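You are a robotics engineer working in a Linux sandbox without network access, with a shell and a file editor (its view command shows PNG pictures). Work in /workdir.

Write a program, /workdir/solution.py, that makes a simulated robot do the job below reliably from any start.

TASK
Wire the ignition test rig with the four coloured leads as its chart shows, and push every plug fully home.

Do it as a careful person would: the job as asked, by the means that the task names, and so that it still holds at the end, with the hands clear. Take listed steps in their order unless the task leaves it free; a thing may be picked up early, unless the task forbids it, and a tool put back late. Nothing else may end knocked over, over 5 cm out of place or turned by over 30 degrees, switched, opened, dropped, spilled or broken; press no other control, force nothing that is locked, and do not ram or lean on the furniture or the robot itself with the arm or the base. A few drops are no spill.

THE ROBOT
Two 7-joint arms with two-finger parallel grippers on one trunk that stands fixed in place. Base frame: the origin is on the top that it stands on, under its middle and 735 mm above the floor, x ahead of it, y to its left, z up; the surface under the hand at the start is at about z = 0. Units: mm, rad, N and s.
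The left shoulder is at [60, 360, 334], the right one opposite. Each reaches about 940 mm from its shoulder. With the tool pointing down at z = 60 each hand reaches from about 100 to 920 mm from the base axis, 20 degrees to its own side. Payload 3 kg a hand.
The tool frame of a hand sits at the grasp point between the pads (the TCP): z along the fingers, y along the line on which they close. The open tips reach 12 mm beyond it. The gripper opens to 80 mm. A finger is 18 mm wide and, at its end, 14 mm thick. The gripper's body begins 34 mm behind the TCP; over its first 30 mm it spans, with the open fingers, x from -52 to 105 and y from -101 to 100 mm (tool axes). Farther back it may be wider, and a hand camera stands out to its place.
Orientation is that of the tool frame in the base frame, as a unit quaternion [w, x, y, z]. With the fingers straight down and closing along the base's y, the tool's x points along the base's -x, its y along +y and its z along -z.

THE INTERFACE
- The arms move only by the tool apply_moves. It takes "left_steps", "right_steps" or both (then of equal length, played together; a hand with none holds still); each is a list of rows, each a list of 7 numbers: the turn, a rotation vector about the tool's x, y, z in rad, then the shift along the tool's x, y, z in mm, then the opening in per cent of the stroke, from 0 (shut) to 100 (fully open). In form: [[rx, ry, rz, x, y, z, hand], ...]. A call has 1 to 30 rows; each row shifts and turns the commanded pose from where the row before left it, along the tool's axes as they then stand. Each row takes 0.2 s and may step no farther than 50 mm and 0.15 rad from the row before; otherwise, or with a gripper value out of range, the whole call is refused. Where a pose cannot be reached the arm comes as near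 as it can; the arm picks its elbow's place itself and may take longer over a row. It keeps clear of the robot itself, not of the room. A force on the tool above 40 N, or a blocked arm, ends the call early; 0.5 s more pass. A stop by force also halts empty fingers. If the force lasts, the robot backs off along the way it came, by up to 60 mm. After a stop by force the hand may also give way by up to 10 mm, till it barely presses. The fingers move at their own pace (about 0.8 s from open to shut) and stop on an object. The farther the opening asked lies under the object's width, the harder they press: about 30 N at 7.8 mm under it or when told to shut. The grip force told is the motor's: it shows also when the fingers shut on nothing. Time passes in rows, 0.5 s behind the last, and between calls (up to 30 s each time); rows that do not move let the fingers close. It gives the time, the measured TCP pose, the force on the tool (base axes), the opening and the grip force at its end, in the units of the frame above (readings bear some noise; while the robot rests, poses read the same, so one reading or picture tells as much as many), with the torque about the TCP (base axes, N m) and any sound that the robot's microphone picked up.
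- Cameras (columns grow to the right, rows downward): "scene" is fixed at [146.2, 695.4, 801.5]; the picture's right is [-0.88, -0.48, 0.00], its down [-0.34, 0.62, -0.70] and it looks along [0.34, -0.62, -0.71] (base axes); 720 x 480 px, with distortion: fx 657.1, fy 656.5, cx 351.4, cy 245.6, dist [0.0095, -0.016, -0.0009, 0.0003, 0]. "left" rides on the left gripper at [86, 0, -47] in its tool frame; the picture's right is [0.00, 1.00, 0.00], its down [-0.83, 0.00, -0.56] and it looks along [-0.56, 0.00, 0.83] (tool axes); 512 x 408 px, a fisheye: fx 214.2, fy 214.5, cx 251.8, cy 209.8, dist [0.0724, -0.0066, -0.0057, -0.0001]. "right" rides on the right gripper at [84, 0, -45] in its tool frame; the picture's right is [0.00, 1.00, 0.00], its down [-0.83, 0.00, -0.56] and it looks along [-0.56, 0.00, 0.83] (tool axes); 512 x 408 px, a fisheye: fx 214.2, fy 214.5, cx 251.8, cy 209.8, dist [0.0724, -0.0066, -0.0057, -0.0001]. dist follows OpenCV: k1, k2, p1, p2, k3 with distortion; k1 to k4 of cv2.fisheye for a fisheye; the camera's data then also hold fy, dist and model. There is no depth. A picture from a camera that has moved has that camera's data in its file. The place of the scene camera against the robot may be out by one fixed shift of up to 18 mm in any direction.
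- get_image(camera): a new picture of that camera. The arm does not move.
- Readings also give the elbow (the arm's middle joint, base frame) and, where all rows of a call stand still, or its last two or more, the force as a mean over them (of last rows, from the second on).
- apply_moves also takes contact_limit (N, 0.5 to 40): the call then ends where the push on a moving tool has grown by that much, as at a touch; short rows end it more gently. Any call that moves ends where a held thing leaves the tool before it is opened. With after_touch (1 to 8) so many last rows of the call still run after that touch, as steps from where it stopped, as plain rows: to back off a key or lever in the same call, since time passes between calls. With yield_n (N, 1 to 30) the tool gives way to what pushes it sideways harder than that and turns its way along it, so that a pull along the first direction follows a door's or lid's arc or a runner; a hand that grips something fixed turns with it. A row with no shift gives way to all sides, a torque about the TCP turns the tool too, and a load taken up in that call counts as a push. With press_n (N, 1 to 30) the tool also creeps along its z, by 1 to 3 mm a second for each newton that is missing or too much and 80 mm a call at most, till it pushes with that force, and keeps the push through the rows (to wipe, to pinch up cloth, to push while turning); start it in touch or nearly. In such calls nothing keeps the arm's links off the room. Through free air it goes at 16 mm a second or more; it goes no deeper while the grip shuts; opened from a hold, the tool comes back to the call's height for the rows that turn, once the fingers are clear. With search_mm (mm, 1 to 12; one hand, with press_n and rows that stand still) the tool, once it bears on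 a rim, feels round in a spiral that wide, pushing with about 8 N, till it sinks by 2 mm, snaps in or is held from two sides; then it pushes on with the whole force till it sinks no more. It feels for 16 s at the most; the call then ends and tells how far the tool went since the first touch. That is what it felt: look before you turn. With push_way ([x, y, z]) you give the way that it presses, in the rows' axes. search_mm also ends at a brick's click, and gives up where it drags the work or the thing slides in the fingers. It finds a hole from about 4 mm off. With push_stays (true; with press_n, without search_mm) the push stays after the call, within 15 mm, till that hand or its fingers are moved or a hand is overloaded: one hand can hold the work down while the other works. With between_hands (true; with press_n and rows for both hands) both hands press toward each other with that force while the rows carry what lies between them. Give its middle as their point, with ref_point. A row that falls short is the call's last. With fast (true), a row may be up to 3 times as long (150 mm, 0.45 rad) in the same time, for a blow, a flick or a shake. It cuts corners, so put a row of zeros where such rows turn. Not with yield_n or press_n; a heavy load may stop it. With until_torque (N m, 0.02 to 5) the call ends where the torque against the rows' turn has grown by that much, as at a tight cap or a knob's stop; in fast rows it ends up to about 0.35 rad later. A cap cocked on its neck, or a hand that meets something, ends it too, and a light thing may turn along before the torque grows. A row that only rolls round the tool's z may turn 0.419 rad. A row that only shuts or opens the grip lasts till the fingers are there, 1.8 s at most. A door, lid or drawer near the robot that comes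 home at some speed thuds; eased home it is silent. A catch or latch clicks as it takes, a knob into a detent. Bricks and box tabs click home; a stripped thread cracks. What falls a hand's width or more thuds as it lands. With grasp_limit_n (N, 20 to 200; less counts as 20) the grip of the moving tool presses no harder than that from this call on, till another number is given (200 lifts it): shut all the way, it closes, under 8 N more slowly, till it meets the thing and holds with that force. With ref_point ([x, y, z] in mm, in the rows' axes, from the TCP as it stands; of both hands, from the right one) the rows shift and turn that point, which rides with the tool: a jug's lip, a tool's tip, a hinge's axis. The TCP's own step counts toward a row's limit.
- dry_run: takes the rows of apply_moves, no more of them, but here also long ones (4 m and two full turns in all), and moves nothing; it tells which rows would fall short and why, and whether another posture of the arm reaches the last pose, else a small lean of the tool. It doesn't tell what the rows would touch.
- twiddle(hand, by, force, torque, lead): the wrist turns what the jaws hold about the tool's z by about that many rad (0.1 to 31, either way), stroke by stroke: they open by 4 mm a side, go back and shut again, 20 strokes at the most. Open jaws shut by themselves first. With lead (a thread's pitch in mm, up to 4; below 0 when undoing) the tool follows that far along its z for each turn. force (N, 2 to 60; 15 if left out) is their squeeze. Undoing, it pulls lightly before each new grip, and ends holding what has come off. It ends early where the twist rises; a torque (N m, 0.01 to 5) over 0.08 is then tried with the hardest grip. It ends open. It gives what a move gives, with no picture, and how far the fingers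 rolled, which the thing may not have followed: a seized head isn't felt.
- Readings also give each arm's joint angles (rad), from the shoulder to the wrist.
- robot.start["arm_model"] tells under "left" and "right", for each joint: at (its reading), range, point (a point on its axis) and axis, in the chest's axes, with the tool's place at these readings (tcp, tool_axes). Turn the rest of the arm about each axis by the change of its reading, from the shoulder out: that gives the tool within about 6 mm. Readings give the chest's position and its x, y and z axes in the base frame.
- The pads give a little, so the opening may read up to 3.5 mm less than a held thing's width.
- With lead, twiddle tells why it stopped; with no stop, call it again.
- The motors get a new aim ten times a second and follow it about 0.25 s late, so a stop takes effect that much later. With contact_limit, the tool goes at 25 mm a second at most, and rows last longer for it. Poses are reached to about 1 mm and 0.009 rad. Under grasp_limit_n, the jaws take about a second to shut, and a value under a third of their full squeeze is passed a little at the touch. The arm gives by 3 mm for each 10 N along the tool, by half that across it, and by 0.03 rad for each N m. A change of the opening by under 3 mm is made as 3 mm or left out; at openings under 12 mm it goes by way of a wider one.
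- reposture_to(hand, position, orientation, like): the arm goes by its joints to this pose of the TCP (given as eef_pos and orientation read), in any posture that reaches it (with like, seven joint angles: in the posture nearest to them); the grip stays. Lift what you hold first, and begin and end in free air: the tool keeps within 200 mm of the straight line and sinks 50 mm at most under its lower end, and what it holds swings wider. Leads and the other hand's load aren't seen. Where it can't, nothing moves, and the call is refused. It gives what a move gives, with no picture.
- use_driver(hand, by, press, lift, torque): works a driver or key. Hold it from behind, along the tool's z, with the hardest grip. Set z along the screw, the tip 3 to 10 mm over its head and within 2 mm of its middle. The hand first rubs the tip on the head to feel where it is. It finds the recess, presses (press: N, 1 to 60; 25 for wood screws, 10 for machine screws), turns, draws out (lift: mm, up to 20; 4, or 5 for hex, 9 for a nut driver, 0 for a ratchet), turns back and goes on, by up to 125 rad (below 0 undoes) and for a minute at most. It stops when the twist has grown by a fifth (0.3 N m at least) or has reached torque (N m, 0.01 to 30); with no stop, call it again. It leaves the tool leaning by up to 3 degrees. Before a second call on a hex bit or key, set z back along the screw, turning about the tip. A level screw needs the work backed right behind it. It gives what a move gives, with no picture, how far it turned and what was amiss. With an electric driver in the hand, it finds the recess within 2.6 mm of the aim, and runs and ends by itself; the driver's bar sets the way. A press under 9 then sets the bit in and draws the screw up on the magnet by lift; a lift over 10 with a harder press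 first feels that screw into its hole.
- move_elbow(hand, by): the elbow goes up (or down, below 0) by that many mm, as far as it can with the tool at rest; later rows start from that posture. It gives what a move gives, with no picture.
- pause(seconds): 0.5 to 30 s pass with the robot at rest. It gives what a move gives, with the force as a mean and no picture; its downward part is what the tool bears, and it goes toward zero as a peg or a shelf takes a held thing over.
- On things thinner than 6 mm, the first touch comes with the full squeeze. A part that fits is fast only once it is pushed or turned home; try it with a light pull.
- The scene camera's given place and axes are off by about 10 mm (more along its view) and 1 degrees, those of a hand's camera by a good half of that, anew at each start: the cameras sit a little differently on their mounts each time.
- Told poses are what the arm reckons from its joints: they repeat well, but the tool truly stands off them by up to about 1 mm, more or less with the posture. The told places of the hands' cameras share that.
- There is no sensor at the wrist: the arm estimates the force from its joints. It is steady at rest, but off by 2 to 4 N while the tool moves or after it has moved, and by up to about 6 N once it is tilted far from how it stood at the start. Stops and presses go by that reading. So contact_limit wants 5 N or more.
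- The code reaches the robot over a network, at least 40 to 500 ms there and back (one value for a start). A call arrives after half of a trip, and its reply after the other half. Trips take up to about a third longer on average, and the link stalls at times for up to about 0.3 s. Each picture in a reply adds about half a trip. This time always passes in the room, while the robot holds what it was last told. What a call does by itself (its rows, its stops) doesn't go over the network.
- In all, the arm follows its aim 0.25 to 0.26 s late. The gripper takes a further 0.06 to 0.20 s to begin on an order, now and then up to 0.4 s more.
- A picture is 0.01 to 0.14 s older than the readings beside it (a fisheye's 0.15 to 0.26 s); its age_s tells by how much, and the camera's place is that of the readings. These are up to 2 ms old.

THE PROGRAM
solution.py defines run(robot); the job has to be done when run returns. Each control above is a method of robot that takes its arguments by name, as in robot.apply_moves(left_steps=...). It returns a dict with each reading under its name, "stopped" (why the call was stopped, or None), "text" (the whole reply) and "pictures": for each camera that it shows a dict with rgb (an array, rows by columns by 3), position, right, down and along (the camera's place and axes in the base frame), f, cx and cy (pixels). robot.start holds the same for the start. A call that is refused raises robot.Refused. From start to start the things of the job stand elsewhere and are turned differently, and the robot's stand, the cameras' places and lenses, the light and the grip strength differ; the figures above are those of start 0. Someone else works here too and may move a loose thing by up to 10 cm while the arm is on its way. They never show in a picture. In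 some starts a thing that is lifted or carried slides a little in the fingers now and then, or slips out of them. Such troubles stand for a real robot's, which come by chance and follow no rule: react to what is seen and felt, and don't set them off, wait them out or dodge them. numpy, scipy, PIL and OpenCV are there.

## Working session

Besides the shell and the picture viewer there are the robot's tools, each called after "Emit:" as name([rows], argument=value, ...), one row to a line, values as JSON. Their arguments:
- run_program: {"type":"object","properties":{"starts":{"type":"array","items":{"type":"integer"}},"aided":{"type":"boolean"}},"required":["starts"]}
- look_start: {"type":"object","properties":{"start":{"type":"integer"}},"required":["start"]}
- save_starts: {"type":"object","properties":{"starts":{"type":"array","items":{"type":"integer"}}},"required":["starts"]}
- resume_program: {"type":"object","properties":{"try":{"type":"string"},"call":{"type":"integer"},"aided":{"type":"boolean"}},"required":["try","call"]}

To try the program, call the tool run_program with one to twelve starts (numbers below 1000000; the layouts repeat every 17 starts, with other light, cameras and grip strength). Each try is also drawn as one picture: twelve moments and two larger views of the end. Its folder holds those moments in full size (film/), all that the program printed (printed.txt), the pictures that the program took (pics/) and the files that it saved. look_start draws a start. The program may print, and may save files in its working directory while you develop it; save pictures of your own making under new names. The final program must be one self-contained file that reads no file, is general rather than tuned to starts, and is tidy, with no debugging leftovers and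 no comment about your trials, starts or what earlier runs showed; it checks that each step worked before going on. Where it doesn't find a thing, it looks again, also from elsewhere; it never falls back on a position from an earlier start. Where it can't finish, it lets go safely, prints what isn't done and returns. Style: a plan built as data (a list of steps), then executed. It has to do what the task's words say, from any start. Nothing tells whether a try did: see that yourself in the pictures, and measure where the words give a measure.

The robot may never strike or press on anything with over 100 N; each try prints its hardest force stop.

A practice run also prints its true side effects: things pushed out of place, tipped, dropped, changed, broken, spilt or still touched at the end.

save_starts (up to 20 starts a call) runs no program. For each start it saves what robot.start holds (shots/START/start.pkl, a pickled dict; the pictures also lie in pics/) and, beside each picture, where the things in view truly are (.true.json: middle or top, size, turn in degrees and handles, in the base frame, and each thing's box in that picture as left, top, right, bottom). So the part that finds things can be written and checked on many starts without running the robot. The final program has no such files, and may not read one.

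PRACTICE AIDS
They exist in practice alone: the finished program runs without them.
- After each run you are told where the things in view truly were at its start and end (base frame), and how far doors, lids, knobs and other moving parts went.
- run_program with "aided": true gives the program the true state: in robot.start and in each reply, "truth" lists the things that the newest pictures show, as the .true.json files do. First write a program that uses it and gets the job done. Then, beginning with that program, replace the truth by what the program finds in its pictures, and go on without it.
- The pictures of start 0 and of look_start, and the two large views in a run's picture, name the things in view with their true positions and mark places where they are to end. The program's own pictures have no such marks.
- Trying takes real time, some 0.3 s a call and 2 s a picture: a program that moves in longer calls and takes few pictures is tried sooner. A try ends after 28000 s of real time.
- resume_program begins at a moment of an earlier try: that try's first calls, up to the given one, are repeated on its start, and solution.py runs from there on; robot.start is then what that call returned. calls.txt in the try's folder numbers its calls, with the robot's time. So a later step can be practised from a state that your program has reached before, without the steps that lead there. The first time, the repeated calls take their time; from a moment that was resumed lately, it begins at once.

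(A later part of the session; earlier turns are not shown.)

```bash
cd /workdir && cat src/c_rig.py src/d_plugs.py
```

```text
# ---------------------------------------------------------------- the rig and its chart

@dataclass
class Rig:
    """The middle of the row of sockets, and the way that a plug is pushed in."""
    x: float
    y: float
    yaw: float

    @property
    def inward(self):
        return heading(self.yaw)

    @property
    def left(self):
        return leftward(self.yaw)

    def at(self, depth, side, height):
        return np.array([self.x, self.y, height]) + depth * self.inward + side * self.left

    def socket(self, index):
        return self.at(0.0, SOCKET_SIDE[index], SOCKET_HEIGHT)

    def local(self, points):
        """Depth behind the sockets' face and distance to the left."""
        offset = np.asarray(points) - [self.x, self.y, 0.0]
        return offset @ self.inward, offset @ self.left


def find_rig(view):
    """The rig, by the row of white labels on its terminal blocks; None if it doesn't show."""
    step = 2.0
    depth, side = np.meshgrid(np.arange(-8, 36 + 1, step), np.arange(-262, 262 + 1, step), indexing="ij")
    on_label = np.any([np.abs(side - middle) <= half for middle, half in LABELS], axis=0)
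    pattern = (on_label & (depth >= LABEL_DEPTH[0]) & (depth <= LABEL_DEPTH[1])).astype(np.float32)
    pattern = cv2.GaussianBlur(pattern, (0, 0), 1.0)
    middle = view.position * [1, 1, 0] + [160.0, 0.0, BLOCK_HEIGHT]
    whiteness = view.rgb.min(axis=2)
    best, best_score = None, 0.6
    for yaw in np.radians(np.arange(-25, 25.1, 0.5)):
        points = grid(middle, leftward(yaw), heading(yaw), 520, 200, step)
        found = peak(cv2.matchTemplate(view.sample(view.project(points), whiteness), pattern, cv2.TM_CCOEFF_NORMED))
        if found and found[2] > best_score:
            origin = (points[0, 0] + (found[0] * step - side[0, 0]) * leftward(yaw)
                      + (found[1] * step - depth[0, 0]) * heading(yaw))
            best, best_score = Rig(origin[0], origin[1], yaw), found[2]
    return best


def ring_scores(view, points, step):
    """How well a socket's brass ring fits round each point of a raster, without its 10 mm margin."""
    rgb = view.sample(view.project(points))
    brass = (rgb[..., 0] + rgb[..., 1] - 2 * rgb[..., 2]) / (rgb.sum(axis=2) + 0.3 * rgb.mean() + 5)
    radius = np.linalg.norm(grid(np.zeros(2), *np.eye(2), 10.0, 10.0, step), axis=2)
    ring = ((radius > RING_RADII[0]) & (radius < RING_RADII[1])).astype(np.float32)
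    return cv2.matchTemplate(cv2.GaussianBlur(brass, (0, 0), 0.4 / step), cv2.GaussianBlur(ring, (0, 0), 0.9 / step),
                             cv2.TM_CCOEFF_NORMED)


def find_row(view, rig):
    """The shift that lays the whole row of sockets onto the rings in a view."""
    step, reach = 1.0, 28
    span = int(SOCKET_SIDE.max())
    best, best_score = np.zeros(3), 0.0
    for depth in np.arange(-28.0, 28.1, 2.0):
        points = grid(rig.at(depth, 0.0, SOCKET_HEIGHT), rig.left, UP, span + reach + 10, reach + 10, step)
        scores = np.clip(ring_scores(view, points, step), 0, 1) ** 3
        found = peak(sum(scores[:, span + int(side):span + int(side) + 2 * reach + 1] for side in SOCKET_SIDE))
        if found and found[2] > best_score:
            best, best_score = depth * rig.inward + (found[0] - reach) * rig.left + (found[1] - reach) * UP, found[2]
    return best


def find_ring(view, rig, expected, reach=4.0):
    """The pixel of a socket's middle within reach of where it is expected, or None."""
    step = 0.25
    if not view.shows(view.project(grid(expected, rig.left, UP, 8.0, 8.0, 8.0))).all():
        return None
    found = peak(ring_scores(view, grid(expected, rig.left, UP, 10 + reach, 10 + reach, step), step))
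    if found is None or found[2] < 0.78:
        return None
    return view.project(expected + (found[0] * step - reach) * rig.left + (found[1] * step - reach) * UP)


def calibrate(views, rig):
    """Fit the camera's mount and the rig's place to the rings in several views: (mount, rig) or None."""
    seen = []
    for view in views:
        shift = find_row(view, rig)
        rings = {index: find_ring(view, rig, rig.socket(index) + shift) for index in range(len(SOCKET_SIDE))}
        rings = {index: pixel for index, pixel in rings.items() if pixel is not None}
        if len(rings) >= 2:
            seen.append((view, rings))
    if len(seen) < 4:
        return None
    spread = np.array([4.0, 4.0, 10.0, 0.007, 0.007, 0.007])

    def misfit(values):
        trial = Rig(*values[6:])
        errors = [view.remount(values[:6]).project([trial.socket(index) for index in rings]) - list(rings.values())
                  for view, rings in seen]
        return np.concatenate([np.concatenate(errors).ravel(), 0.6 * values[:6] / spread])

    fit = least_squares(misfit, [0, 0, 0, 0, 0, 0, rig.x, rig.y, rig.yaw], loss="soft_l1", f_scale=0.6,
                        x_scale=[*spread, 4.0, 4.0, 0.007])
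    if np.median(np.abs(fit.fun[:-6])) > 0.7:
        return None
    return fit.x[:6], Rig(*fit.x[6:])


def read_chart(view, rig):
    """The colours of the chart's terminals from left to right; None unless each colour shows twice."""
    step = 1.0
    points = grid(rig.at(CHART_DEPTH, 0.0, CHART_HEIGHT), -rig.left, -UP, 200, 30, step)
    rgb = view.sample(view.project(points))
    paper = np.percentile(rgb.reshape(-1, 3), 70, axis=0)
    rgb = cv2.GaussianBlur(rgb / paper, (0, 0), 2.5)
    tint = np.ptp(rgb, axis=2)
    strength = tint.max(axis=0)
    colours = []
    for col in np.flatnonzero((strength == cv2.dilate(strength[None], np.ones((1, 31)))[0]) & (strength > 0.15)):
        red, green, blue = rgb[np.argmax(tint[:, col]), col]
        hue = np.degrees(np.arctan2(np.sqrt(3) * (green - blue), 2 * red - green - blue))
        colours.append(min(zip(COLOURS, (50, 0, -140, 135)), key=lambda c: abs((hue - c[1] + 180) % 360 - 180))[0])
    return colours if sorted(colours) == sorted(COLOURS * 2) else None


# ---------------------------------------------------------------- leads and plugs

# The leads' colours as multiples of the table top's red, green and blue.
TINTS = {"yellow": (3.0, 2.1, 0.42), "red": (2.55, 0.6, 0.48), "blue": (0.75, 1.03, 1.82), "green": (0.7, 1.6, 0.72)}
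CHROMA = np.array([[2, -1, -1], [0, np.sqrt(3), -np.sqrt(3)]], np.float32).T / np.float32(np.sqrt(6))


@dataclass
class Plug:
    """The middle of a plug's body and the way that its pin points; pitch lifts the pin."""
    colour: str
    centre: np.ndarray
    yaw: float
    pitch: float = 0.0

    @property
    def axis(self):
        return heading(self.yaw) * np.cos(self.pitch) + UP * np.sin(self.pitch)

    def at(self, along):
        return self.centre + along * self.axis


def table_colour(view, rig):
    pixels = view.project(grid(rig.at(-140.0, 0.0, 0.0), rig.left, rig.inward, 300, 120, 6.0))
    return np.median(view.sample(pixels)[view.shows(pixels)], axis=0)


def colour_amount(rgb, table, colour):
    """How much of a lead's colour each pixel holds: about 1 on the lit lead, 0 on anything else."""
    chroma = (rgb / table).astype(np.float32) @ CHROMA
    own = np.array(TINTS[colour], np.float32) @ CHROMA
    along = chroma @ own / (own @ own)
    aside = np.abs(chroma @ np.array([-own[1], own[0]])) / (own @ own)
    slack = 0.22 if colour in ("yellow", "red") else 0.45
    return np.maximum(along - 3 * np.maximum(aside - slack * np.maximum(along, 0) - 0.02, 0), 0)


def outline(view, plug, part, grow=0.0):
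    """Corners of the convex outline of one part of a plug in a view."""
    start, end, start_radius, end_radius = part
    side = leftward(plug.yaw)
    turn = np.linspace(0, 2 * np.pi, 36, endpoint=False)[:, None]
    circle = np.cos(turn) * side + np.sin(turn) * np.cross(plug.axis, side)
    pixels = view.project(np.concatenate([plug.at(start - grow) + (start_radius + grow) * circle,
                                          plug.at(end + grow) + (end_radius + grow) * circle]))
    return pixels[cv2.convexHull(pixels.astype(np.float32), returnPoints=False).ravel()]


def outside(corners, pixels):
    """How far pixels lie outside a convex outline (below 0 inside), and the outward normals there."""
    edges = np.roll(corners, -1, axis=0) - corners
    normals = edges[:, ::-1] * [1, -1] / (np.linalg.norm(edges, axis=1, keepdims=True) + 1e-12)
    distances = pixels @ normals.T - np.sum(corners * normals, axis=1)
    return distances.max(axis=1), normals[distances.argmax(axis=1)]


def moved(plug, change):
    """A plug shifted ahead, to the left and up, then turned and pitched."""
    centre = plug.centre + change[0] * heading(plug.yaw) + change[1] * leftward(plug.yaw) + change[2] * UP
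    return Plug(plug.colour, centre, plug.yaw + change[3], plug.pitch + change[4])


def rim(view, plug, held):
    """Pixels along the visible rim of a plug's body and sleeve: (part, pixels, outward normals) for each."""
    shapes = {part: outline(view, plug, part) for part in (BODY, SLEEVE, CORD_END)}
    flanks = [outline(view, moved(plug, [0, side, 0, 0, 0]), (-9.0, 14.0, 1.5, 1.5)) for side in (-6.0, 6.0)]
    for part in (BODY, SLEEVE):
        corners = np.concatenate([shapes[part], shapes[part][:1]])
        path = np.concatenate([[0], np.cumsum(np.linalg.norm(np.diff(corners, axis=0), axis=1))])
        pixels = np.column_stack([np.interp(np.arange(0, path[-1], 1.0), path, values) for values in corners.T])
        covers = [shape for other, shape in shapes.items() if other != part] + (flanks if held else [])
        pixels = pixels[np.all([outside(shape, pixels)[0] > 1.0 for shape in covers], axis=0)]
        yield part, pixels, outside(shapes[part], pixels)[1]


def fit_plug(view, amount, start, spread, held=False):
    """Fit a plug to the edges of its colour. spread is how far each figure of moved() may be off.

    Returns the plug and the share of its rim that lies on an edge.
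    """
    spread = np.asarray(spread, float)
    change, share = np.zeros(5), 0.0
    for reach in (5.0, 4.0, 3.0, 2.0, 2.0):
        offsets = np.arange(-reach - 1, reach + 1.01, 0.25)
        edges = []
        for part, pixels, normals in rim(view, moved(start, change), held):
            if len(pixels) == 0:
                continue
            profiles = view.sample(pixels[:, None] + offsets[:, None] * normals[:, None], amount)
            fall = profiles[:, :-8] - profiles[:, 8:]
            height = fall.max(axis=1)
            crest = np.maximum(fall - 0.7 * height[:, None], 0) + 1e-9
            edges.append((part, pixels + (crest @ offsets[4:-4] / crest.sum(axis=1))[:, None] * normals,
                          np.sqrt(np.clip((height - 0.06) / 0.3, 0, 1))))
        if not edges:
            return start, 0.0

        def gaps(trial):
            return np.concatenate([outside(outline(view, moved(start, trial), part), pixels)[0] for part, pixels, _ in edges])

        weights = np.concatenate([weight for _, _, weight in edges])
        change = least_squares(lambda trial: np.concatenate([weights * gaps(trial), 1.5 * trial / spread]), change,
                               loss="soft_l1", f_scale=0.5, x_scale=spread, max_nfev=12, ftol=1e-4).x
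        share = np.mean((weights > 0.3) & (np.abs(gaps(change)) < 1.0))
    return moved(start, change), share


class TableMap:
    """The table top round a point as seen in one view: a map for each lead's colour, a millimetre to the cell."""

    def __init__(self, view, rig, table, middle, half_depth, half_width, wired):
        self.points = grid(np.array([*middle[:2], PLUG_RADIUS]), *np.eye(3)[:2], half_depth, half_width, 1.0)
        pixels = view.project(self.points)
        hidden = np.zeros(view.rgb.shape[:2], np.float32)
        for plug in wired:
            cv2.fillConvexPoly(hidden, outline(view, plug, BODY, 2.0).round().astype(np.int32), 1.0)
        depth, side = rig.local(self.points)
        self.seen = view.shows(pixels)
        on_table = self.seen & ((depth < -3) | (np.abs(side) > BOARD_HALF_WIDTH + 3)) & (view.sample(pixels, hidden) < 0.5)
        rgb = cv2.GaussianBlur(view.sample(pixels), (0, 0), 0.7)
        self.amount = {colour: np.clip((colour_amount(rgb, table, colour) - 0.2) / 0.4, 0, 1).astype(np.float32) * on_table
                       for colour in COLOURS}

    def read(self, image, points):
        cells = (points - self.points[0, 0]).astype(np.float32)
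        return cv2.remap(image.astype(np.float32), cells[..., 0], cells[..., 1], cv2.INTER_LINEAR)

    @staticmethod
    def _pattern(yaw):
        """Weights that add up to 1 on a plug that points toward yaw."""
        offsets = grid(np.zeros(3), *np.eye(3)[:2], 30, 30, 1.0)
        along, aside = offsets @ heading(yaw), np.abs(offsets @ leftward(yaw))

        def box(start, end, inner, outer):
            inside = np.clip(np.minimum(along - start, end - along) + 0.5, 0, 1) * np.clip(outer - aside + 0.5, 0, 1)
            inside = inside * np.clip(aside - inner + 0.5, 0, 1) if inner else inside
            return inside / inside.sum()

        return (0.35 * box(-14, 14, 0, 3) + 0.45 * box(-14, 14, 3, 6) + 0.2 * box(-24, -14, 0, 3)
                - 0.4 * box(-14, 14, 7, 12) - 0.2 * box(15, 23, 0, 6) - 0.1 * box(-23, -16, 5, 8)).astype(np.float32)

    def plugs(self, colour):
        """The plugs of one colour that lie here, the clearest first."""
        amount = self.amount[colour]
        thick = cv2.blur(amount, (9, 9))
        found = []
        for _ in range(8):
            row, col = np.unravel_index(np.argmax(thick), thick.shape)
            if thick[row, col] < 0.6:
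                break
            score, plug = self._match(colour, self.points[row, col])
            cv2.circle(thick, (int(col), int(row)), 9, 0.0, -1)
            if score > 0.58:
                found.append((score, plug))
        distinct = []
        for _, plug in sorted(found, key=lambda item: -item[0]):
            if all(np.linalg.norm(plug.centre - other.at(along)) > 9 for other in distinct for along in range(-28, 15, 4)):
                distinct.append(plug)
        return distinct

    def _match(self, colour, near):
        patch = self.read(self.amount[colour], grid(near, *np.eye(3)[:2], 48, 48, 1.0))

        def best(yaws):
            peaks = [(peak(cv2.matchTemplate(patch, self._pattern(yaw), cv2.TM_CCORR)), yaw) for yaw in yaws]
            return max(((found[2], found[0], found[1], yaw) for found, yaw in peaks if found), default=(0, 0, 0, 0))

        coarse = best(np.radians(np.arange(0, 360, 10)))[3]
        score, col, row, yaw = best(coarse + np.radians(np.arange(-8, 8.1, 1)))
        return score, Plug(colour, near + [col - 18, row - 18, 0], wrap(yaw))
```

```bash
cd /workdir && cat dev/lib.py dev/base.py dev/mont.py dev/t5.py dev/t6.py; cat solution.py | tail -80
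```

```text
import glob,pickle,time,sys
import numpy as np
from PIL import Image
exec(compile(''.join(open(f).read() for f in sorted(glob.glob('/workdir/src/[a-y]_*.py'))),'all','exec'))
np.set_printoptions(precision=2,suppress=True,linewidth=170)
STARTS=[1,2,3,4,5,6,8,11,12,14,15,27]
def draw(v,plugs,centre,half=45,z=4,img=None,held=False):
    c=np.round(centre).astype(int); a=np.clip(v.rgb*1.3 if img is None else np.repeat(img[...,None]*200,3,2),0,255).astype(np.uint8)
    a=cv2.copyMakeBorder(a,half,half,half,half,0)[c[1]:c[1]+2*half,c[0]:c[0]+2*half]; a=cv2.resize(a,None,fx=z,fy=z,interpolation=cv2.INTER_CUBIC)
    for p in plugs:
        for _,px,_ in rim(v,p,held):
            for q in px: cv2.circle(a,tuple(((q-c+half+.5)*z-.5).round().astype(int)),0,(255,255,255),-1)
    return a[::-1,::-1].copy()
def sheet(ims,n,path='pics/m.png'):
    ims=ims+[ims[0]*0]*(-len(ims)%n)
    Image.fromarray(np.vstack([np.hstack(ims[i:i+n]) for i in range(0,len(ims),n)])).save(path)
def tool(rd,h):
    q=rd[h+'_orientation']; return np.array(rd[h+'_eef_pos']),Rotation.from_quat([*q[1:],q[0]]).as_matrix()
import pickle, time
import numpy as np
from scipy.spatial.transform import Rotation as Rot

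DOWN = np.diag([-1.0, 1.0, -1.0])
def quat_R(q): return Rot.from_quat([q[1], q[2], q[3], q[0]]).as_matrix()
def ori(yaw=0.0, pitch=0.0, roll=0.0):
    """yaw about base z; pitch>0 tips the fingers forward"""
    return Rot.from_euler('z', yaw, degrees=True).as_matrix() @ Rot.from_euler('x', roll, degrees=True).as_matrix() @ Rot.from_euler('y', -pitch, degrees=True).as_matrix() @ DOWN

class X:
    def __init__(s, robot):
        s.r = robot; s.last = robot.start; s.grip = {'left': 100.0, 'right': 100.0}; s.log = []
        s.cmd = {h: s.pose(h) for h in ('left', 'right')}
    def pose(s, h):
        return np.array(s.last[h + '_eef_pos'], float), quat_R(s.last[h + '_orientation'])
    def rows(s, h, p1, R1, step=40.0, turn=0.13):
        p0, R0 = s.cmd[h]
        rv = Rot.from_matrix(R0.T @ R1).as_rotvec()
        n = int(max(1, np.ceil(np.linalg.norm(p1 - p0) / step), np.ceil(np.linalg.norm(rv) / turn)))
        out = []; R = R0
        for i in range(n):
            out.append([*map(float, rv / n), *map(float, R.T @ (p1 - p0) / n), s.grip[h]])
            R = R @ Rot.from_rotvec(rv / n).as_matrix()
        return out
    def go(s, h, p, R=None, grip=None, step=40.0, still=0, **kw):
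        if grip is not None: s.grip[h] = float(grip)
        p = np.array(p, float)
        if R is None: R = s.cmd[h][1]
        rows = s.rows(h, p, R, step) + [[0] * 6 + [s.grip[h]]] * still
        t = time.time()
        for i in range(0, len(rows), 30):
            s.last = s.r.apply_moves(**{h + '_steps': rows[i:i + 30]}, **kw)
            if s.last['stopped']: break
        q, Rq = s.pose(h)
        s.cmd[h] = (q, Rq) if s.last['stopped'] or 'press_n' in kw else (p, R)
        if not getattr(s,"quiet",0) or s.last["stopped"]: print(f"go {h} {np.round(p,1)} err {np.round(q-p,2)} rot {np.round(Rot.from_matrix(R.T@Rq).as_rotvec(),4)} F {s.last[h+'_contact_force']} w {s.last[h+'_grip_width']} g {s.last[h+'_finger_force']} t {s.last['time_s']} stop {s.last['stopped']} M {s.last[h+'_moment']}")
        return s.last
    def snap(s, cam, tag=''):
        r = s.r.get_image(camera=cam)
        d = dict(r); d['cam'] = cam; d['tag'] = tag; d['read'] = {k: v for k, v in s.last.items() if k not in ('pictures', 'arm_model')}
        s.log.append(d)
        return r
    def save(s, name='log.pkl'):
        pickle.dump(s.log, open(name, 'wb'))
import pickle,sys,numpy as np
from PIL import Image, ImageDraw
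L=pickle.load(open(sys.argv[1],'rb')); idx=eval(sys.argv[2]); crop=eval(sys.argv[3]) if len(sys.argv)>3 else (0,0,512,408); z=float(sys.argv[4]) if len(sys.argv)>4 else 1
w,h=int((crop[2]-crop[0])*z),int((crop[3]-crop[1])*z); n=max(1,1600//w); idx=list(idx)
W=Image.new('RGB',(w*min(n,len(idx)),h*((len(idx)+n-1)//n)))
for k,i in enumerate(idx):
    a=L[i]['pictures'][L[i]['cam']]['rgb']
    if L[i]['cam']!='scene': a=a[::-1,::-1]
    im=Image.fromarray(a).crop(crop).resize((w,h),Image.BICUBIC); ImageDraw.Draw(im).text((3,3),f"{i} {L[i]['tag']}",fill=(255,255,0))
    W.paste(im,(w*(k%n),h*(k//n)))
W.save('pics/m.png')
exec(open('dev/lib.py').read())
cal=pickle.load(open('dev/cal.pkl','rb'))
E=[]
for s in STARTS:
    L=pickle.load(open(f'runs/004_start{s}/log.pkl','rb'))
    for h in ('left','right'):
      m,g=cal[s,h]; g=Rig(*g)
      for k in (0,6):
        l=[l for l in L if l['cam']==h][k]; v=View(l['pictures'][h],m)
        t=time.time(); tm=TableMap(v,g,table_colour(v,g),v.position+[60,0,0],170,360 if k==0 else 120,[])
        tr=[th for th in l['truth'] if 'plug' in th['name']]
        msg=[]; n=0
        for c in COLOURS:
            P=tm.plugs(c); n+=len(P)
            for p in P:
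                th=min([x for x in tr if x['name'].startswith(c)],key=lambda x:np.linalg.norm(np.array(x['centre'])-p.at(3)),default=None)
                if th is None: msg.append(('false',c,p.centre)); continue
                e=np.r_[(p.at(3)-th['centre'])[:2],np.degrees(wrap(p.yaw-np.radians(th['yaw']+90)))]; E.append(np.r_[k,e])
                if np.abs(e[:2]).max()>3 or abs(e[2])>5: msg.append((c,p.centre,e))
        if msg or (k==0 and n!=8): print(s,h,k,n,f'{time.time()-t:.1f}',msg)
E=np.array(E)
for k in (0,6): print(k,(E[:,0]==k).sum(),E[E[:,0]==k,1:].mean(0),E[E[:,0]==k,1:].std(0))
print(time.time()-t)
exec(open('dev/lib.py').read())
m,_=pickle.load(open('dev/s0.pkl','rb')); g=Rig(415,45,0); ims=[]
for run,c,idx in (('003','yellow',[2,3,4,5,6,8,12,14]),('005','blue',[1,2,3,4,10,13,16,18,20])):
    L=pickle.load(open(f'runs/{run}_start0/log.pkl','rb'))
    tab=table_colour(View(L[1 if run=='003' else 0]['pictures']['left'],m),g)
    for i in idx:
        l=L[i]; v=View(l['pictures']['left'],m); p,R=tool(l['read'],'left'); yaw=np.arctan2(-R[1,0],-R[0,0])
        st=Plug(c,p+R@[-1,0,8],yaw); am=colour_amount(v.rgb,tab,c).astype(np.float32)
        t=time.time(); f,sh=fit_plug(v,am,st,[5,2,4,.02,.15],True)
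        print(run,i,l['tag'],R.T@(f.centre-p),np.degrees([f.yaw-yaw,f.pitch]),'tip',R.T@(f.at(29)-p),f'{sh:.2f} {time.time()-t:.2f}')
        if i in (3,5,13,18): ims+= [draw(v,[f],v.project(f.at(-5)),held=True),draw(v,[f],v.project(f.at(-5)),img=am,held=True)]
sheet(ims,4)
def quat_R(q): return Rot.from_quat([q[1], q[2], q[3], q[0]]).as_matrix()
def ori(yaw=0.0, pitch=0.0, roll=0.0):
    """yaw about base z; pitch>0 tips the fingers forward"""
    return Rot.from_euler('z', yaw, degrees=True).as_matrix() @ Rot.from_euler('x', roll, degrees=True).as_matrix() @ Rot.from_euler('y', -pitch, degrees=True).as_matrix() @ DOWN

class X:
    def __init__(s, robot):
        s.r = robot; s.last = robot.start; s.grip = {'left': 100.0, 'right': 100.0}; s.log = []
        s.cmd = {h: s.pose(h) for h in ('left', 'right')}
    def pose(s, h):
        return np.array(s.last[h + '_eef_pos'], float), quat_R(s.last[h + '_orientation'])
    def rows(s, h, p1, R1, step=40.0, turn=0.13):
        p0, R0 = s.cmd[h]
        rv = Rot.from_matrix(R0.T @ R1).as_rotvec()
        n = int(max(1, np.ceil(np.linalg.norm(p1 - p0) / step), np.ceil(np.linalg.norm(rv) / turn)))
        out = []; R = R0
        for i in range(n):
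            out.append([*map(float, rv / n), *map(float, R.T @ (p1 - p0) / n), s.grip[h]])
            R = R @ Rot.from_rotvec(rv / n).as_matrix()
        return out
    def go(s, h, p, R=None, grip=None, step=40.0, still=0, **kw):
        if grip is not None: s.grip[h] = float(grip)
        p = np.array(p, float)
        if R is None: R = s.cmd[h][1]
        rows = s.rows(h, p, R, step) + [[0] * 6 + [s.grip[h]]] * still
        t = time.time()
        for i in range(0, len(rows), 30):
            s.last = s.r.apply_moves(**{h + '_steps': rows[i:i + 30]}, **kw)
            if s.last['stopped']: break
        q, Rq = s.pose(h)
        s.cmd[h] = (q, Rq) if s.last['stopped'] or 'press_n' in kw else (p, R)
        if not getattr(s,"quiet",0) or s.last["stopped"]: print(f"go {h} {np.round(p,1)} err {np.round(q-p,2)} rot {np.round(Rot.from_matrix(R.T@Rq).as_rotvec(),4)} F {s.last[h+'_contact_force']} w {s.last[h+'_grip_width']} g {s.last[h+'_finger_force']} t {s.last['time_s']} stop {s.last['stopped']} M {s.last[h+'_moment']}")
        return s.last
    def snap(s, cam, tag=''):
        r = s.r.get_image(camera=cam)
        d = dict(r); d['cam'] = cam; d['tag'] = tag; d['read'] = {k: v for k, v in s.last.items() if k not in ('pictures', 'arm_model')}
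        s.log.append(d)
        return r
    def save(s, name='log.pkl'):
        pickle.dump(s.log, open(name, 'wb'))

def run(robot):
    x = X(robot); x.quiet = 1
    h = 'left'
    x.go('right', [430, -400, 520], ori()); print(x.last['right_joint angles'], x.last['right_elbow'])
    x.go(h, [380, 250, 250], ori())
    def pick(c, yaw, z=14):
        a = np.array([np.cos(np.radians(yaw)), np.sin(np.radians(yaw)), 0])
        p = np.array([c[0], c[1], 0]) - 4 * a
        x.go(h, p + [0, 0, 100], ori(yaw), grip=40)
        x.go(h, p + [0, 0, 35], still=2); x.snap(h, 'above')
        x.go(h, p + [0, 0, z], still=2); x.snap(h, 'around')
        x.go(h, p + [0, 0, z], grip=0, still=3); x.snap(h, 'shut')
        x.go(h, p + [0, 0, 50], step=15, still=2); x.snap(h, 'lifted')
    pick([322, 2], -24)
    S = np.array([415 - 30, 2, 38.0])
    def rep(tag): print(tag, np.round(x.pose(h)[0] - S, 1), x.last[h + '_contact_force'], x.last['stopped'] or '')
    for dy, dz in [(0, 0), (1.5, 0), (-1.5, 0), (0, 1.5), (0, -1.5), (2.2, 0), (-2.2, 0), (0, 2.2), (0, -2.2), (3, 0), (0, 3), (0, -3)]:
        x.go(h, S + [-10, dy, dz], ori(0), step=15, still=2); x.snap(h, f'front {dy} {dz}')
        x.go(h, S + [6, dy, dz], step=1.5, still=2); rep(f'{dy} {dz}')
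        x.go(h, S + [-10, dy, dz], step=4)
    for dy, dz in [(3, 1), (-1, -3.5)]:
        x.go(h, S + [-10, dy, dz], ori(0), step=15, still=2); x.snap(h, f'front {dy} {dz}')
        x.go(h, S + [-1, dy, dz], step=4)
        x.last = robot.apply_moves(left_steps=[[0] * 7] * 5, press_n=15, push_way=[-1, 0, 0], search_mm=5); rep('search')
        print([l for l in x.last['text'].split('\n') if not l.startswith(('left', 'right', 'chest'))])
        x.cmd[h] = x.pose(h); x.snap(h, 'searched')
        x.go(h, x.pose(h)[0] * [0, 1, 1] + [S[0] - 10, 0, 0], step=2, still=2); rep('out')
    x.go(h, S + [-10, 0, 0], ori(0), step=15, still=2); x.snap(h, 'front')
    for d in (6, 10, 14, 17, 19, 21, 23, 25):
        x.go(h, S + [d, 0, 0], step=1.5, still=2); rep(d)
        if x.last['stopped']: break
    x.snap(h, 'home')
    p = x.pose(h)[0]
    x.go(h, p, still=2); rep('relaxed')
    x.go(h, p, grip=35, still=3); x.snap(h, 'open')
    x.go(h, p + [0, 0, 50], still=2); x.snap(h, 'up')
    x.go(h, [500, 2, 95], grip=100, still=2); x.snap(h, 'top')
    x.go(h, [380, 200, 150], still=2); x.snap(h, 'up')
    x.save()
```

View /workdir/start0/pics/000_scene.png

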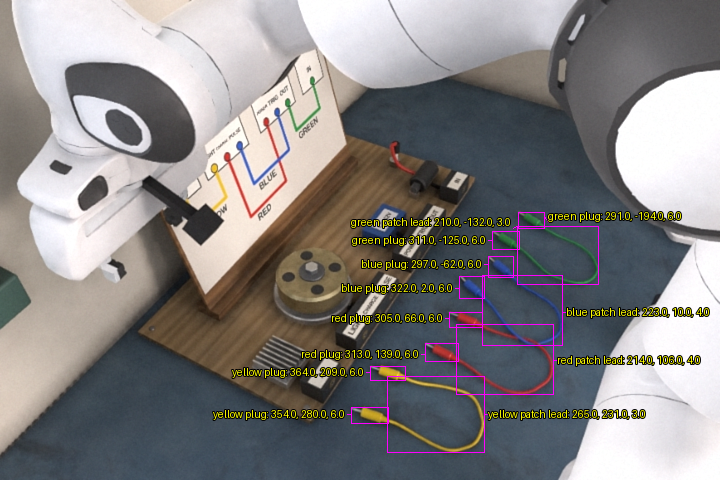

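```bash
cd /workdir && ls shots/0 shots/0/pics && python3 - <<'E'
import json,glob,pickle,numpy as np
for s in range(17):
    T={}
    for f in glob.glob(f'shots/{s}/**/*.true.json',recursive=True):
        d=json.load(open(f))
        d=d if isinstance(d,list) else d.get('things',d)
        for t in d:
            if 'plug' in t['name']: T[(t['name'],tuple(t['centre']))]=t
    print(s,' '.join(f"{k[0][0]}({k[1][0]:.0f},{k[1][1]:.0f},{(t['yaw']+90+180)%360-180:.0f})" for k,t in sorted(T.items(),key=lambda kv:-kv[0][1][1])))
st=pickle.load(open('shots/0/start.pkl','rb'))
print(st.keys()); print(st['arm_model']['left'])
E
```

```text
shots/0:
pics
start.pkl

shots/0/pics:
000_left.json
000_left.png
000_left.true.json
000_right.json
000_right.png
000_right.true.json
000_scene.json
000_scene.png
000_scene.true.json
0 y(354,280,8) y(364,209,8) r(313,139,-4) r(305,66,1) b(322,2,-24) b(297,-62,-25) g(311,-125,-17) g(291,-194,-17)
1 y(337,265,13) y(353,195,13) r(347,123,-1) r(345,51,-1) b(317,2,11) b(331,-68,11) g(351,-132,-1) g(350,-204,-1)
2 y(341,278,-31) y(304,216,-31) r(353,151,-30) r(318,88,-30) b(367,-84,-9) g(331,-119,-6) b(356,-155,-8) g(322,-191,-7)
3 y(332,229,31) y(369,168,31) r(358,84,-28) r(322,22,-30) b(374,-27,-3) b(370,-99,-3) g(335,-221,12) g(350,-291,12)
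4 y(369,263,-32) y(330,202,-32) r(325,143,-2) r(322,71,-2) b(315,-5,16) b(333,-75,17) g(320,-136,-12) g(307,-205,-13)
5 y(307,204,-8) y(296,133,-8) r(327,83,18) r(344,7,10) b(349,-42,-6) b(345,-113,-6) g(356,-178,-9) g(345,-249,-9)
6 y(297,258,2) y(299,186,2) r(281,138,-13) r(264,68,-13) b(271,-11,29) b(306,-75,29) g(284,-144,14) g(301,-214,14)
7 y(320,275,-9) y(308,204,-9) r(367,138,-23) r(338,72,-23) b(338,-6,-20) b(314,-73,-20) g(339,-162,10) g(352,-233,10)
8 y(361,278,-36) y(319,220,-36) r(371,143,1) r(371,71,1) b(312,1,24) b(340,-66,24) g(359,-130,-18) g(336,-198,-19)
9 y(365,295,-8) y(355,223,-8) r(313,151,-1) r(311,79,-1) b(353,44,13) b(369,-27,13) g(338,-102,24) g(367,-168,24)
10 y(348,294,-21) y(322,227,-21) r(331,167,-23) r(303,101,-23) b(367,3,-4) b(346,-48,-3) g(346,-128,-21) g(319,-193,-22)
11 y(318,195,-4) y(312,124,-4) r(367,70,-6) r(359,-2,-6) b(371,-113,-20) g(300,-136,-20) b(346,-180,-20) g(276,-204,-20)
12 y(370,160,-30) y(334,98,-30) r(333,36,24) r(362,-30,24) b(344,-100,10) b(360,-170,14) g(335,-223,-8) g(321,-292,-12)
13 y(308,254,4) y(313,183,4) r(342,147,15) r(360,77,15) b(353,15,-2) b(351,-57,-2) g(302,-104,11) g(315,-175,11)
14 y(313,255,-33) y(273,195,-33) r(315,137,-16) r(296,68,-16) b(315,7,-19) b(292,-61,-19) g(311,-186,-1) g(310,-258,-1)
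15 y(342,260,-11) y(328,189,-11) r(351,142,15) r(347,70,13) b(357,-18,-34) b(335,-66,-30) g(295,-150,39) g(340,-206,39)
16 y(360,270,-8) y(350,199,-8) r(317,157,5) r(323,85,5) b(333,6,-24) b(304,-60,-24) g(368,-131,4) g(373,-202,4)
dict_keys(['stopped', 'text', 'time_s', 'left_eef_pos', 'left_orientation', 'left_contact_force', 'left_moment', 'left_grip_width', 'left_finger_force', 'left_joint angles', 'left_elbow', 'right_eef_pos', 'right_orientation', 'right_contact_force', 'right_moment', 'right_grip_width', 'right_finger_force', 'right_joint angles', 'right_elbow', 'chest position', 'chest axes', 'pictures', 'arm_model'])
{'at': [-0.02077, -0.05149, 0.00524, 2.19754, -0.00367, 0.99362, -0.02007], 'range': [[-2.86234, 2.86234], [-1.72788, 1.72788], [-2.86234, 2.86234], [0.10472, 3.03687], [-2.86234, 2.86234], [-0.57596, 3.12414], [-3.64774, 2.07694]], 'point': [[60.0, 360.0, 0.0], [60.0, 360.0, 0.0], [43.7, 359.7, 315.6], [126.1, 360.9, 319.9], [493.2, 366.7, 180.2], [493.2, 366.7, 180.2], [581.4, 368.2, 73.4]], 'axis': [[0.0, 0.0, -1.0], [-0.0208, 0.9998, 0.0], [0.0515, 0.0011, -0.9987], [-0.0155, 0.9999, 0.0003], [-0.839, -0.0131, 0.544], [-0.0135, 0.9999, 0.0033], [-0.002, -0.0034, 1.0]], 'slides': [False, False, False, False, False, False, False], 'tcp': [581.6, 368.5, -26.6], 'tool_axes': [[-1.0, 0.0065, -0.0019], [0.0065, 1.0, 0.0034], [0.002, 0.0034, -1.0]]}
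```

```bash
cd /workdir && cat runs/005_start0/printed.txt | head -70; cat runs/005_start0/calls.txt | head -20; python3 dev/t5.py
```

```text
[0.024, -0.571, -0.094, 2.142, -0.049, 1.569, -0.054] [-42.1, -370.2, 643.9]
0 0 [ 4.2 -0.8  0. ] [-7.0, -3.2, -2.5] 
1.5 0 [ 3.9 -0.5  0.2] [-6.7, -5.5, -3.5] 
-1.5 0 [ 6.9 -1.1 -0.2] [-2.7, 1.4, -0.7] 
0 1.5 [ 6.5 -0.7  0.3] [-4.0, -2.6, -4.6] 
0 -1.5 [ 7.5 -0.7 -0.4] [-3.3, -1.4, -0.5] 
2.2 0 [-0.4  2.2  0. ] [-23.8, 0.4, 1.0] 
-2.2 0 [ 7.6 -1.4 -0.2] [-4.6, 2.0, -4.1] 
0 2.2 [ 7.4 -0.7  0.7] [-4.3, -3.1, -5.8] 
0 -2.2 [ 0.  -0.1 -2.9] [-26.5, 1.9, 4.5] 
3 0 [ 0.3  2.7 -0.6] [-26.0, 2.0, 4.1] 
0 3 [ 8.5 -0.8  1.5] [-9.7, -2.8, -5.3] 
0 -3 [ 0.5 -0.4 -3.2] [-30.2, 2.3, 3.4] 
search [ 6.7 -0.8  2.9] [-1.0, -0.2, -2.1] stopped in row 5 (left hand): it sank and bears again, or is held from two sides; the commanded pose is now the measured one
['time_s: 91.5', 'the left tool went since the first touch: [6.3, -4.2, 2.1]', 'stopped in row 5 (left hand): it sank and bears again, or is held from two sides; the commanded pose is now the measured one']
out [-10.1  -0.9   2.7] [-0.1, -0.8, -2.5] 
search [ 6.5 -1.2  3.2] [-2.0, -0.1, -1.8] stopped in row 5 (left hand): it sank and bears again, or is held from two sides; the commanded pose is now the measured one
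['time_s: 113.7', 'the left tool went since the first touch: [6.1, -0.1, 7.4]', 'stopped in row 5 (left hand): it sank and bears again, or is held from two sides; the commanded pose is now the measured one']
out [-9.1 -1.4  3.5] [-1.2, 0.5, -2.7] 
6 [ 0.6 -0.2  0. ] [-16.2, 2.3, 0.6] 
10 [ 0.7 -0.2  0.2] [-27.7, 3.8, 4.1] 
14 [ 3.   0.2 -1.7] [-31.7, 3.3, 1.8] 
17 [ 5.4  0.2 -2.2] [-31.8, 3.7, -0.8] 
19 [10.8 -0.5 -0.8] [-24.1, 1.1, 1.7] 
21 [12.2 -0.4 -1.2] [-26.4, 0.3, 1.2] 
23 [12.8 -0.5 -1.5] [-26.8, 0.1, 0.2] 
25 [15.1 -0.4 -1.3] [-26.6, -0.1, -0.1] 
relaxed [15.   0.1 -1.6] [-4.1, -0.7, -2.2] 
1 2.7 s apply_moves
2 4.8 s apply_moves
3 7.1 s apply_moves
4 8.5 s apply_moves
5 8.6 s get_image
6 9.8 s apply_moves
7 9.9 s get_image
8 11.5 s apply_moves
9 11.6 s get_image
10 13.2 s apply_moves
11 13.3 s get_image
12 15.1 s apply_moves
13 15.2 s get_image
14 18.4 s apply_moves
15 19.8 s apply_moves
16 21.0 s apply_moves
17 21.0 s get_image
18 24.3 s apply_moves
19 25.7 s apply_moves
20 26.9 s apply_moves
1 right 0 8 1.2 [('yellow', array([335.91, 268.09,   6.  ]), array([1.76, 4.02, 5.  ]))]
1 right 6 4 0.8 [('red', array([344.09,  47.72,   6.  ]), array([ 2.08, -3.55, -4.  ]))]
2 right 6 4 0.6 [('green', array([ 318.32, -185.93,    6.  ]), array([-0.7 ,  5.39, 13.  ]))]
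3 left 0 8 1.2 [('green', array([ 345.22, -288.45,    6.  ]), array([-1.89,  3.38,  4.  ]))]
3 left 6 4 0.6 [('yellow', array([329.13, 230.54,   6.  ]), array([-0.35,  3.18,  2.  ]))]
8 right 6 4 0.6 [('green', array([ 329.76, -194.05,    6.  ]), array([-3.38,  3.07,  2.  ]))]
12 left 0 8 1.3 [('green', array([ 320.  , -295.05,    6.  ]), array([ 1.87, -3.92, -5.  ]))]
14 right 6 3 0.6 [('green', array([ 307.63, -181.41,    6.  ]), array([-0.38,  4.85,  6.  ]))]
27 left 0 8 1.3 [('green', array([ 315.69, -194.89,    6.  ]), array([-0.56, -3.11, -2.  ]))]
27 left 6 4 0.9 [('blue', array([362.45,   6.47,   6.  ]), array([-1.55,  3.52,  5.  ]))]
27 right 0 8 1.3 [('yellow', array([343.9, 298. ,   6. ]), array([-1.25,  3.08,  3.  ]))]
0 192 [0.13 0.09 0.26] [1.05 1.13 1.42]
6 80 [0.5  0.39 0.41] [1.06 1.36 1.88]
0.6146352291107178
```

```bash
cd /workdir && python3 dev/t6.py && python3 - <<'E'
import json,glob,pickle,numpy as np
for s in range(17):
    st=pickle.load(open(f'shots/{s}/start.pkl','rb'))
    print(s,st['left_eef_pos'],st['right_eef_pos'],st['left_orientation'],st['right_orientation'])
d=json.load(open('shots/0/pics/000_scene.true.json')); print(d if not isinstance(d,list) else d[:3])
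E
```

```text
003 2 around [1.1  0.05 6.8 ] [-0.26 -2.87] tip [-27.87  -0.08   8.24] 1.00 0.07
003 3 shut [1.58 1.24 6.35] [-0.21 -3.2 ] tip [-27.38   1.13   7.96] 1.00 0.06
003 4 lifted [1.2  1.63 6.92] [-0.13 -2.85] tip [-27.76   1.56   8.36] 0.96 0.05
003 5 front [1.37 1.32 6.61] [-0.11 -3.27] tip [-27.59   1.26   8.21] 1.00 0.05
003 6 front [1.19 1.44 6.89] [-0.12 -3.28] tip [-27.76   1.38   8.5 ] 1.00 0.05
003 8 in [1.4  1.58 6.39] [-0.1  -3.33] tip [-27.55   1.53   8.02] 1.00 0.05
003 12 in [1.04 1.39 5.87] [0.1  0.92] tip [-27.95   1.44   5.24] 1.00 0.05
003 14 open [0.88 1.67 5.77] [-0.08  0.45] tip [-28.12   1.63   5.37] 0.96 0.05
005 1 around [ 0.89 -0.57  6.92] [-0.39 -2.93] tip [-28.07  -0.76   8.36] 1.00 0.05
005 2 shut [1.13 1.14 6.96] [-0.01 -3.29] tip [-27.82   1.14   8.59] 1.00 0.05
005 3 lifted [0.96 1.04 7.4 ] [-0.15 -4.74] tip [-27.95   0.97   9.76] 1.00 0.05
005 4 front 0 0 [0.55 1.05 7.54] [-0.66 -3.11] tip [-28.4    0.72   9.11] 1.00 0.06
005 10 front -2.2 0 [0.67 1.55 7.12] [ 0.1  -2.73] tip [-28.3    1.59   8.5 ] 0.97 0.05
005 13 front 3 0 [1.55 1.28 7.04] [ 0.33 -5.9 ] tip [-27.29   1.44  10.02] 0.92 0.06
005 16 front 3 1 [1.81 1.81 7.25] [ 1.49 -8.61] tip [-26.86   2.55  11.59] 0.90 0.06
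005 18 front -1 -3.5 [1.93 1.41 6.92] [ 0.1  -7.61] tip [-26.81   1.45  10.76] 1.00 0.06
005 20 front [1.68 1.4  7.36] [ 0.32 -8.74] tip [-26.99   1.56  11.71] 0.93 0.05
0 [581.6, 368.5, 307.5] [597.1, -212.4, 238.6] [0.001, 0.003, 1.0, 0.002] [0.0, -0.001, 1.0, 0.0]
1 [540.3, 288.5, 278.9] [571.7, -151.0, 284.7] [0.0, -0.001, 1.0, -0.001] [0.001, 0.0, 1.0, 0.0]
2 [507.3, 266.2, 290.4] [631.1, -164.6, 286.0] [0.0, 0.0, 1.0, 0.0] [0.0, 0.0, 1.0, 0.0]
3 [630.4, 232.1, 239.2] [611.9, -259.0, 293.6] [0.0, 0.0, 1.0, 0.0] [0.0, 0.0, 1.0, 0.0]
4 [486.6, 301.6, 263.6] [611.0, -196.3, 300.8] [0.0, 0.0, 1.0, 0.0] [0.0, 0.0, 1.0, 0.0]
5 [599.0, 238.5, 287.1] [565.4, -314.2, 270.4] [0.0, 0.0, 1.0, 0.0] [0.0, 0.0, 1.0, 0.0]
6 [542.5, 270.6, 263.3] [529.3, -140.3, 331.1] [0.0, 0.001, 1.0, 0.0] [-0.001, 0.001, 1.0, 0.0]
7 [589.2, 322.8, 242.9] [519.8, -176.8, 250.1] [0.0, 0.001, 1.0, 0.0] [0.001, 0.0, 1.0, 0.0]
8 [550.7, 302.6, 334.6] [653.5, -163.5, 332.2] [0.0, -0.002, 1.0, -0.001] [0.0, 0.0, 1.0, 0.0]
9 [569.3, 325.2, 292.9] [601.1, -197.9, 306.5] [0.0, 0.0, 1.0, 0.0] [0.0, 0.001, 1.0, 0.0]
10 [557.1, 375.5, 260.4] [580.2, -183.5, 293.0] [0.001, -0.001, 1.0, 0.0] [0.0, 0.0, 1.0, 0.0]
11 [644.5, 194.5, 303.4] [483.7, -365.4, 301.0] [0.0, 0.0, 1.0, 0.0] [0.0, 0.0, 1.0, 0.0]
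12 [630.8, 130.1, 338.3] [498.0, -353.3, 238.6] [-0.001, -0.001, 1.0, 0.0] [0.0, 0.0, 1.0, 0.0]
13 [565.5, 391.6, 237.1] [525.3, -126.9, 342.0] [0.0, 0.001, 1.0, 0.0] [0.0, 0.0, 1.0, 0.0]
14 [466.0, 136.0, 255.4] [507.0, -294.8, 243.1] [0.0, 0.0, 1.0, 0.0] [0.0, 0.0, 1.0, 0.0]
15 [563.1, 265.8, 322.0] [510.7, -139.1, 236.0] [0.0, 0.0, 1.0, 0.0] [0.0, 0.001, 1.0, 0.0]
16 [481.8, 294.4, 301.0] [610.8, -163.9, 271.5] [0.0, 0.0, 1.0, 0.0] [0.0, 0.0, 1.0, 0.0]
{'time_s': 0.0, 'things': [{'name': 'yellow patch lead', 'centre': [265.0, 231.0, 3.0], 'corners': [[340.0, 205.0, 6.0], [329.0, 277.0, 6.0], [220.0, 256.0, 2.0], [236.0, 189.0, 2.0]], 'top_z': 6.0, 'box': [387, 376, 484, 452]}, {'name': 'yellow plug', 'centre': [354.0, 280.0, 6.0], 'size': [12.0, 12.0, 52.0], 'yaw': -82.0, 'tilt': 90, 'foot_top_z': [0.0, 12.0], 'box': [351, 407, 388, 423]}, {'name': 'yellow plug', 'centre': [364.0, 209.0, 6.0], 'size': [12.0, 12.0, 52.0], 'yaw': -82.0, 'tilt': 90, 'foot_top_z': [0.0, 12.0], 'box': [370, 366, 405, 380]}, {'name': 'red patch lead', 'centre': [214.0, 106.0, 4.0], 'corners': [[288.0, 141.0, 6.0], [181.0, 142.0, 3.0], [171.0, 76.0, 8.0], [280.0, 66.0, 6.0]], 'top_z': 9.0, 'box': [456, 324, 553, 394]}, {'name': 'red plug', 'centre': [313.0, 139.0, 6.0], 'size': [12.0, 12.0, 52.0], 'yaw': -94.0, 'tilt': 90, 'foot_top_z': [0.0, 12.0], 'box': [425, 343, 458, 361]}, {'name': 'red plug', 'centre': [305.0, 66.0, 6.0], 'size': [12.0, 12.0, 52.0], 'yaw': -89.0, 'tilt': 90, 'foot_top_z': [0.0, 12.0], 'box': [449, 312, 482, 327]}, {'name': 'blue patch lead', 'centre': [223.0, 10.0, 4.0], 'corners': [[299.0, 12.0, 6.0], [201.0, 60.0, 3.0], [177.0, -2.0, 2.0], [274.0, -52.0, 6.0]], 'top_z': 7.0, 'box': [482, 275, 562, 345]}, {'name': 'blue plug', 'centre': [322.0, 2.0, 6.0], 'size': [12.0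, 12.0, 52.0], 'yaw': -114.0, 'tilt': 90, 'foot_top_z': [-1.0, 13.0], 'box': [459, 276, 484, 298]}, {'name': 'blue plug', 'centre': [297.0, -62.0, 6.0], 'size': [12.0, 12.0, 52.0], 'yaw': -115.0, 'tilt': 90, 'foot_top_z': [0.0, 12.0], 'box': [488, 256, 513, 277]}, {'name': 'green patch lead', 'centre': [210.0, -132.0, 3.0], 'corners': [[288.0, -118.0, 6.0], [176.0, -92.0, 2.0], [160.0, -143.0, 2.0], [267.0, -187.0, 6.0]], 'top_z': 6.0, 'box': [517, 226, 598, 284]}, {'name': 'green plug', 'centre': [311.0, -125.0, 6.0], 'size': [12.0, 12.0, 52.0], 'yaw': -107.0, 'tilt': 90, 'foot_top_z': [0.0, 12.0], 'box': [492, 231, 519, 249]}, {'name': 'green plug', 'centre': [291.0, -194.0, 6.0], 'size': [12.0, 12.0, 52.0], 'yaw': -107.0, 'tilt': 90, 'foot_top_z': [0.0, 12.0], 'box': [518, 212, 544, 228]}]}
```

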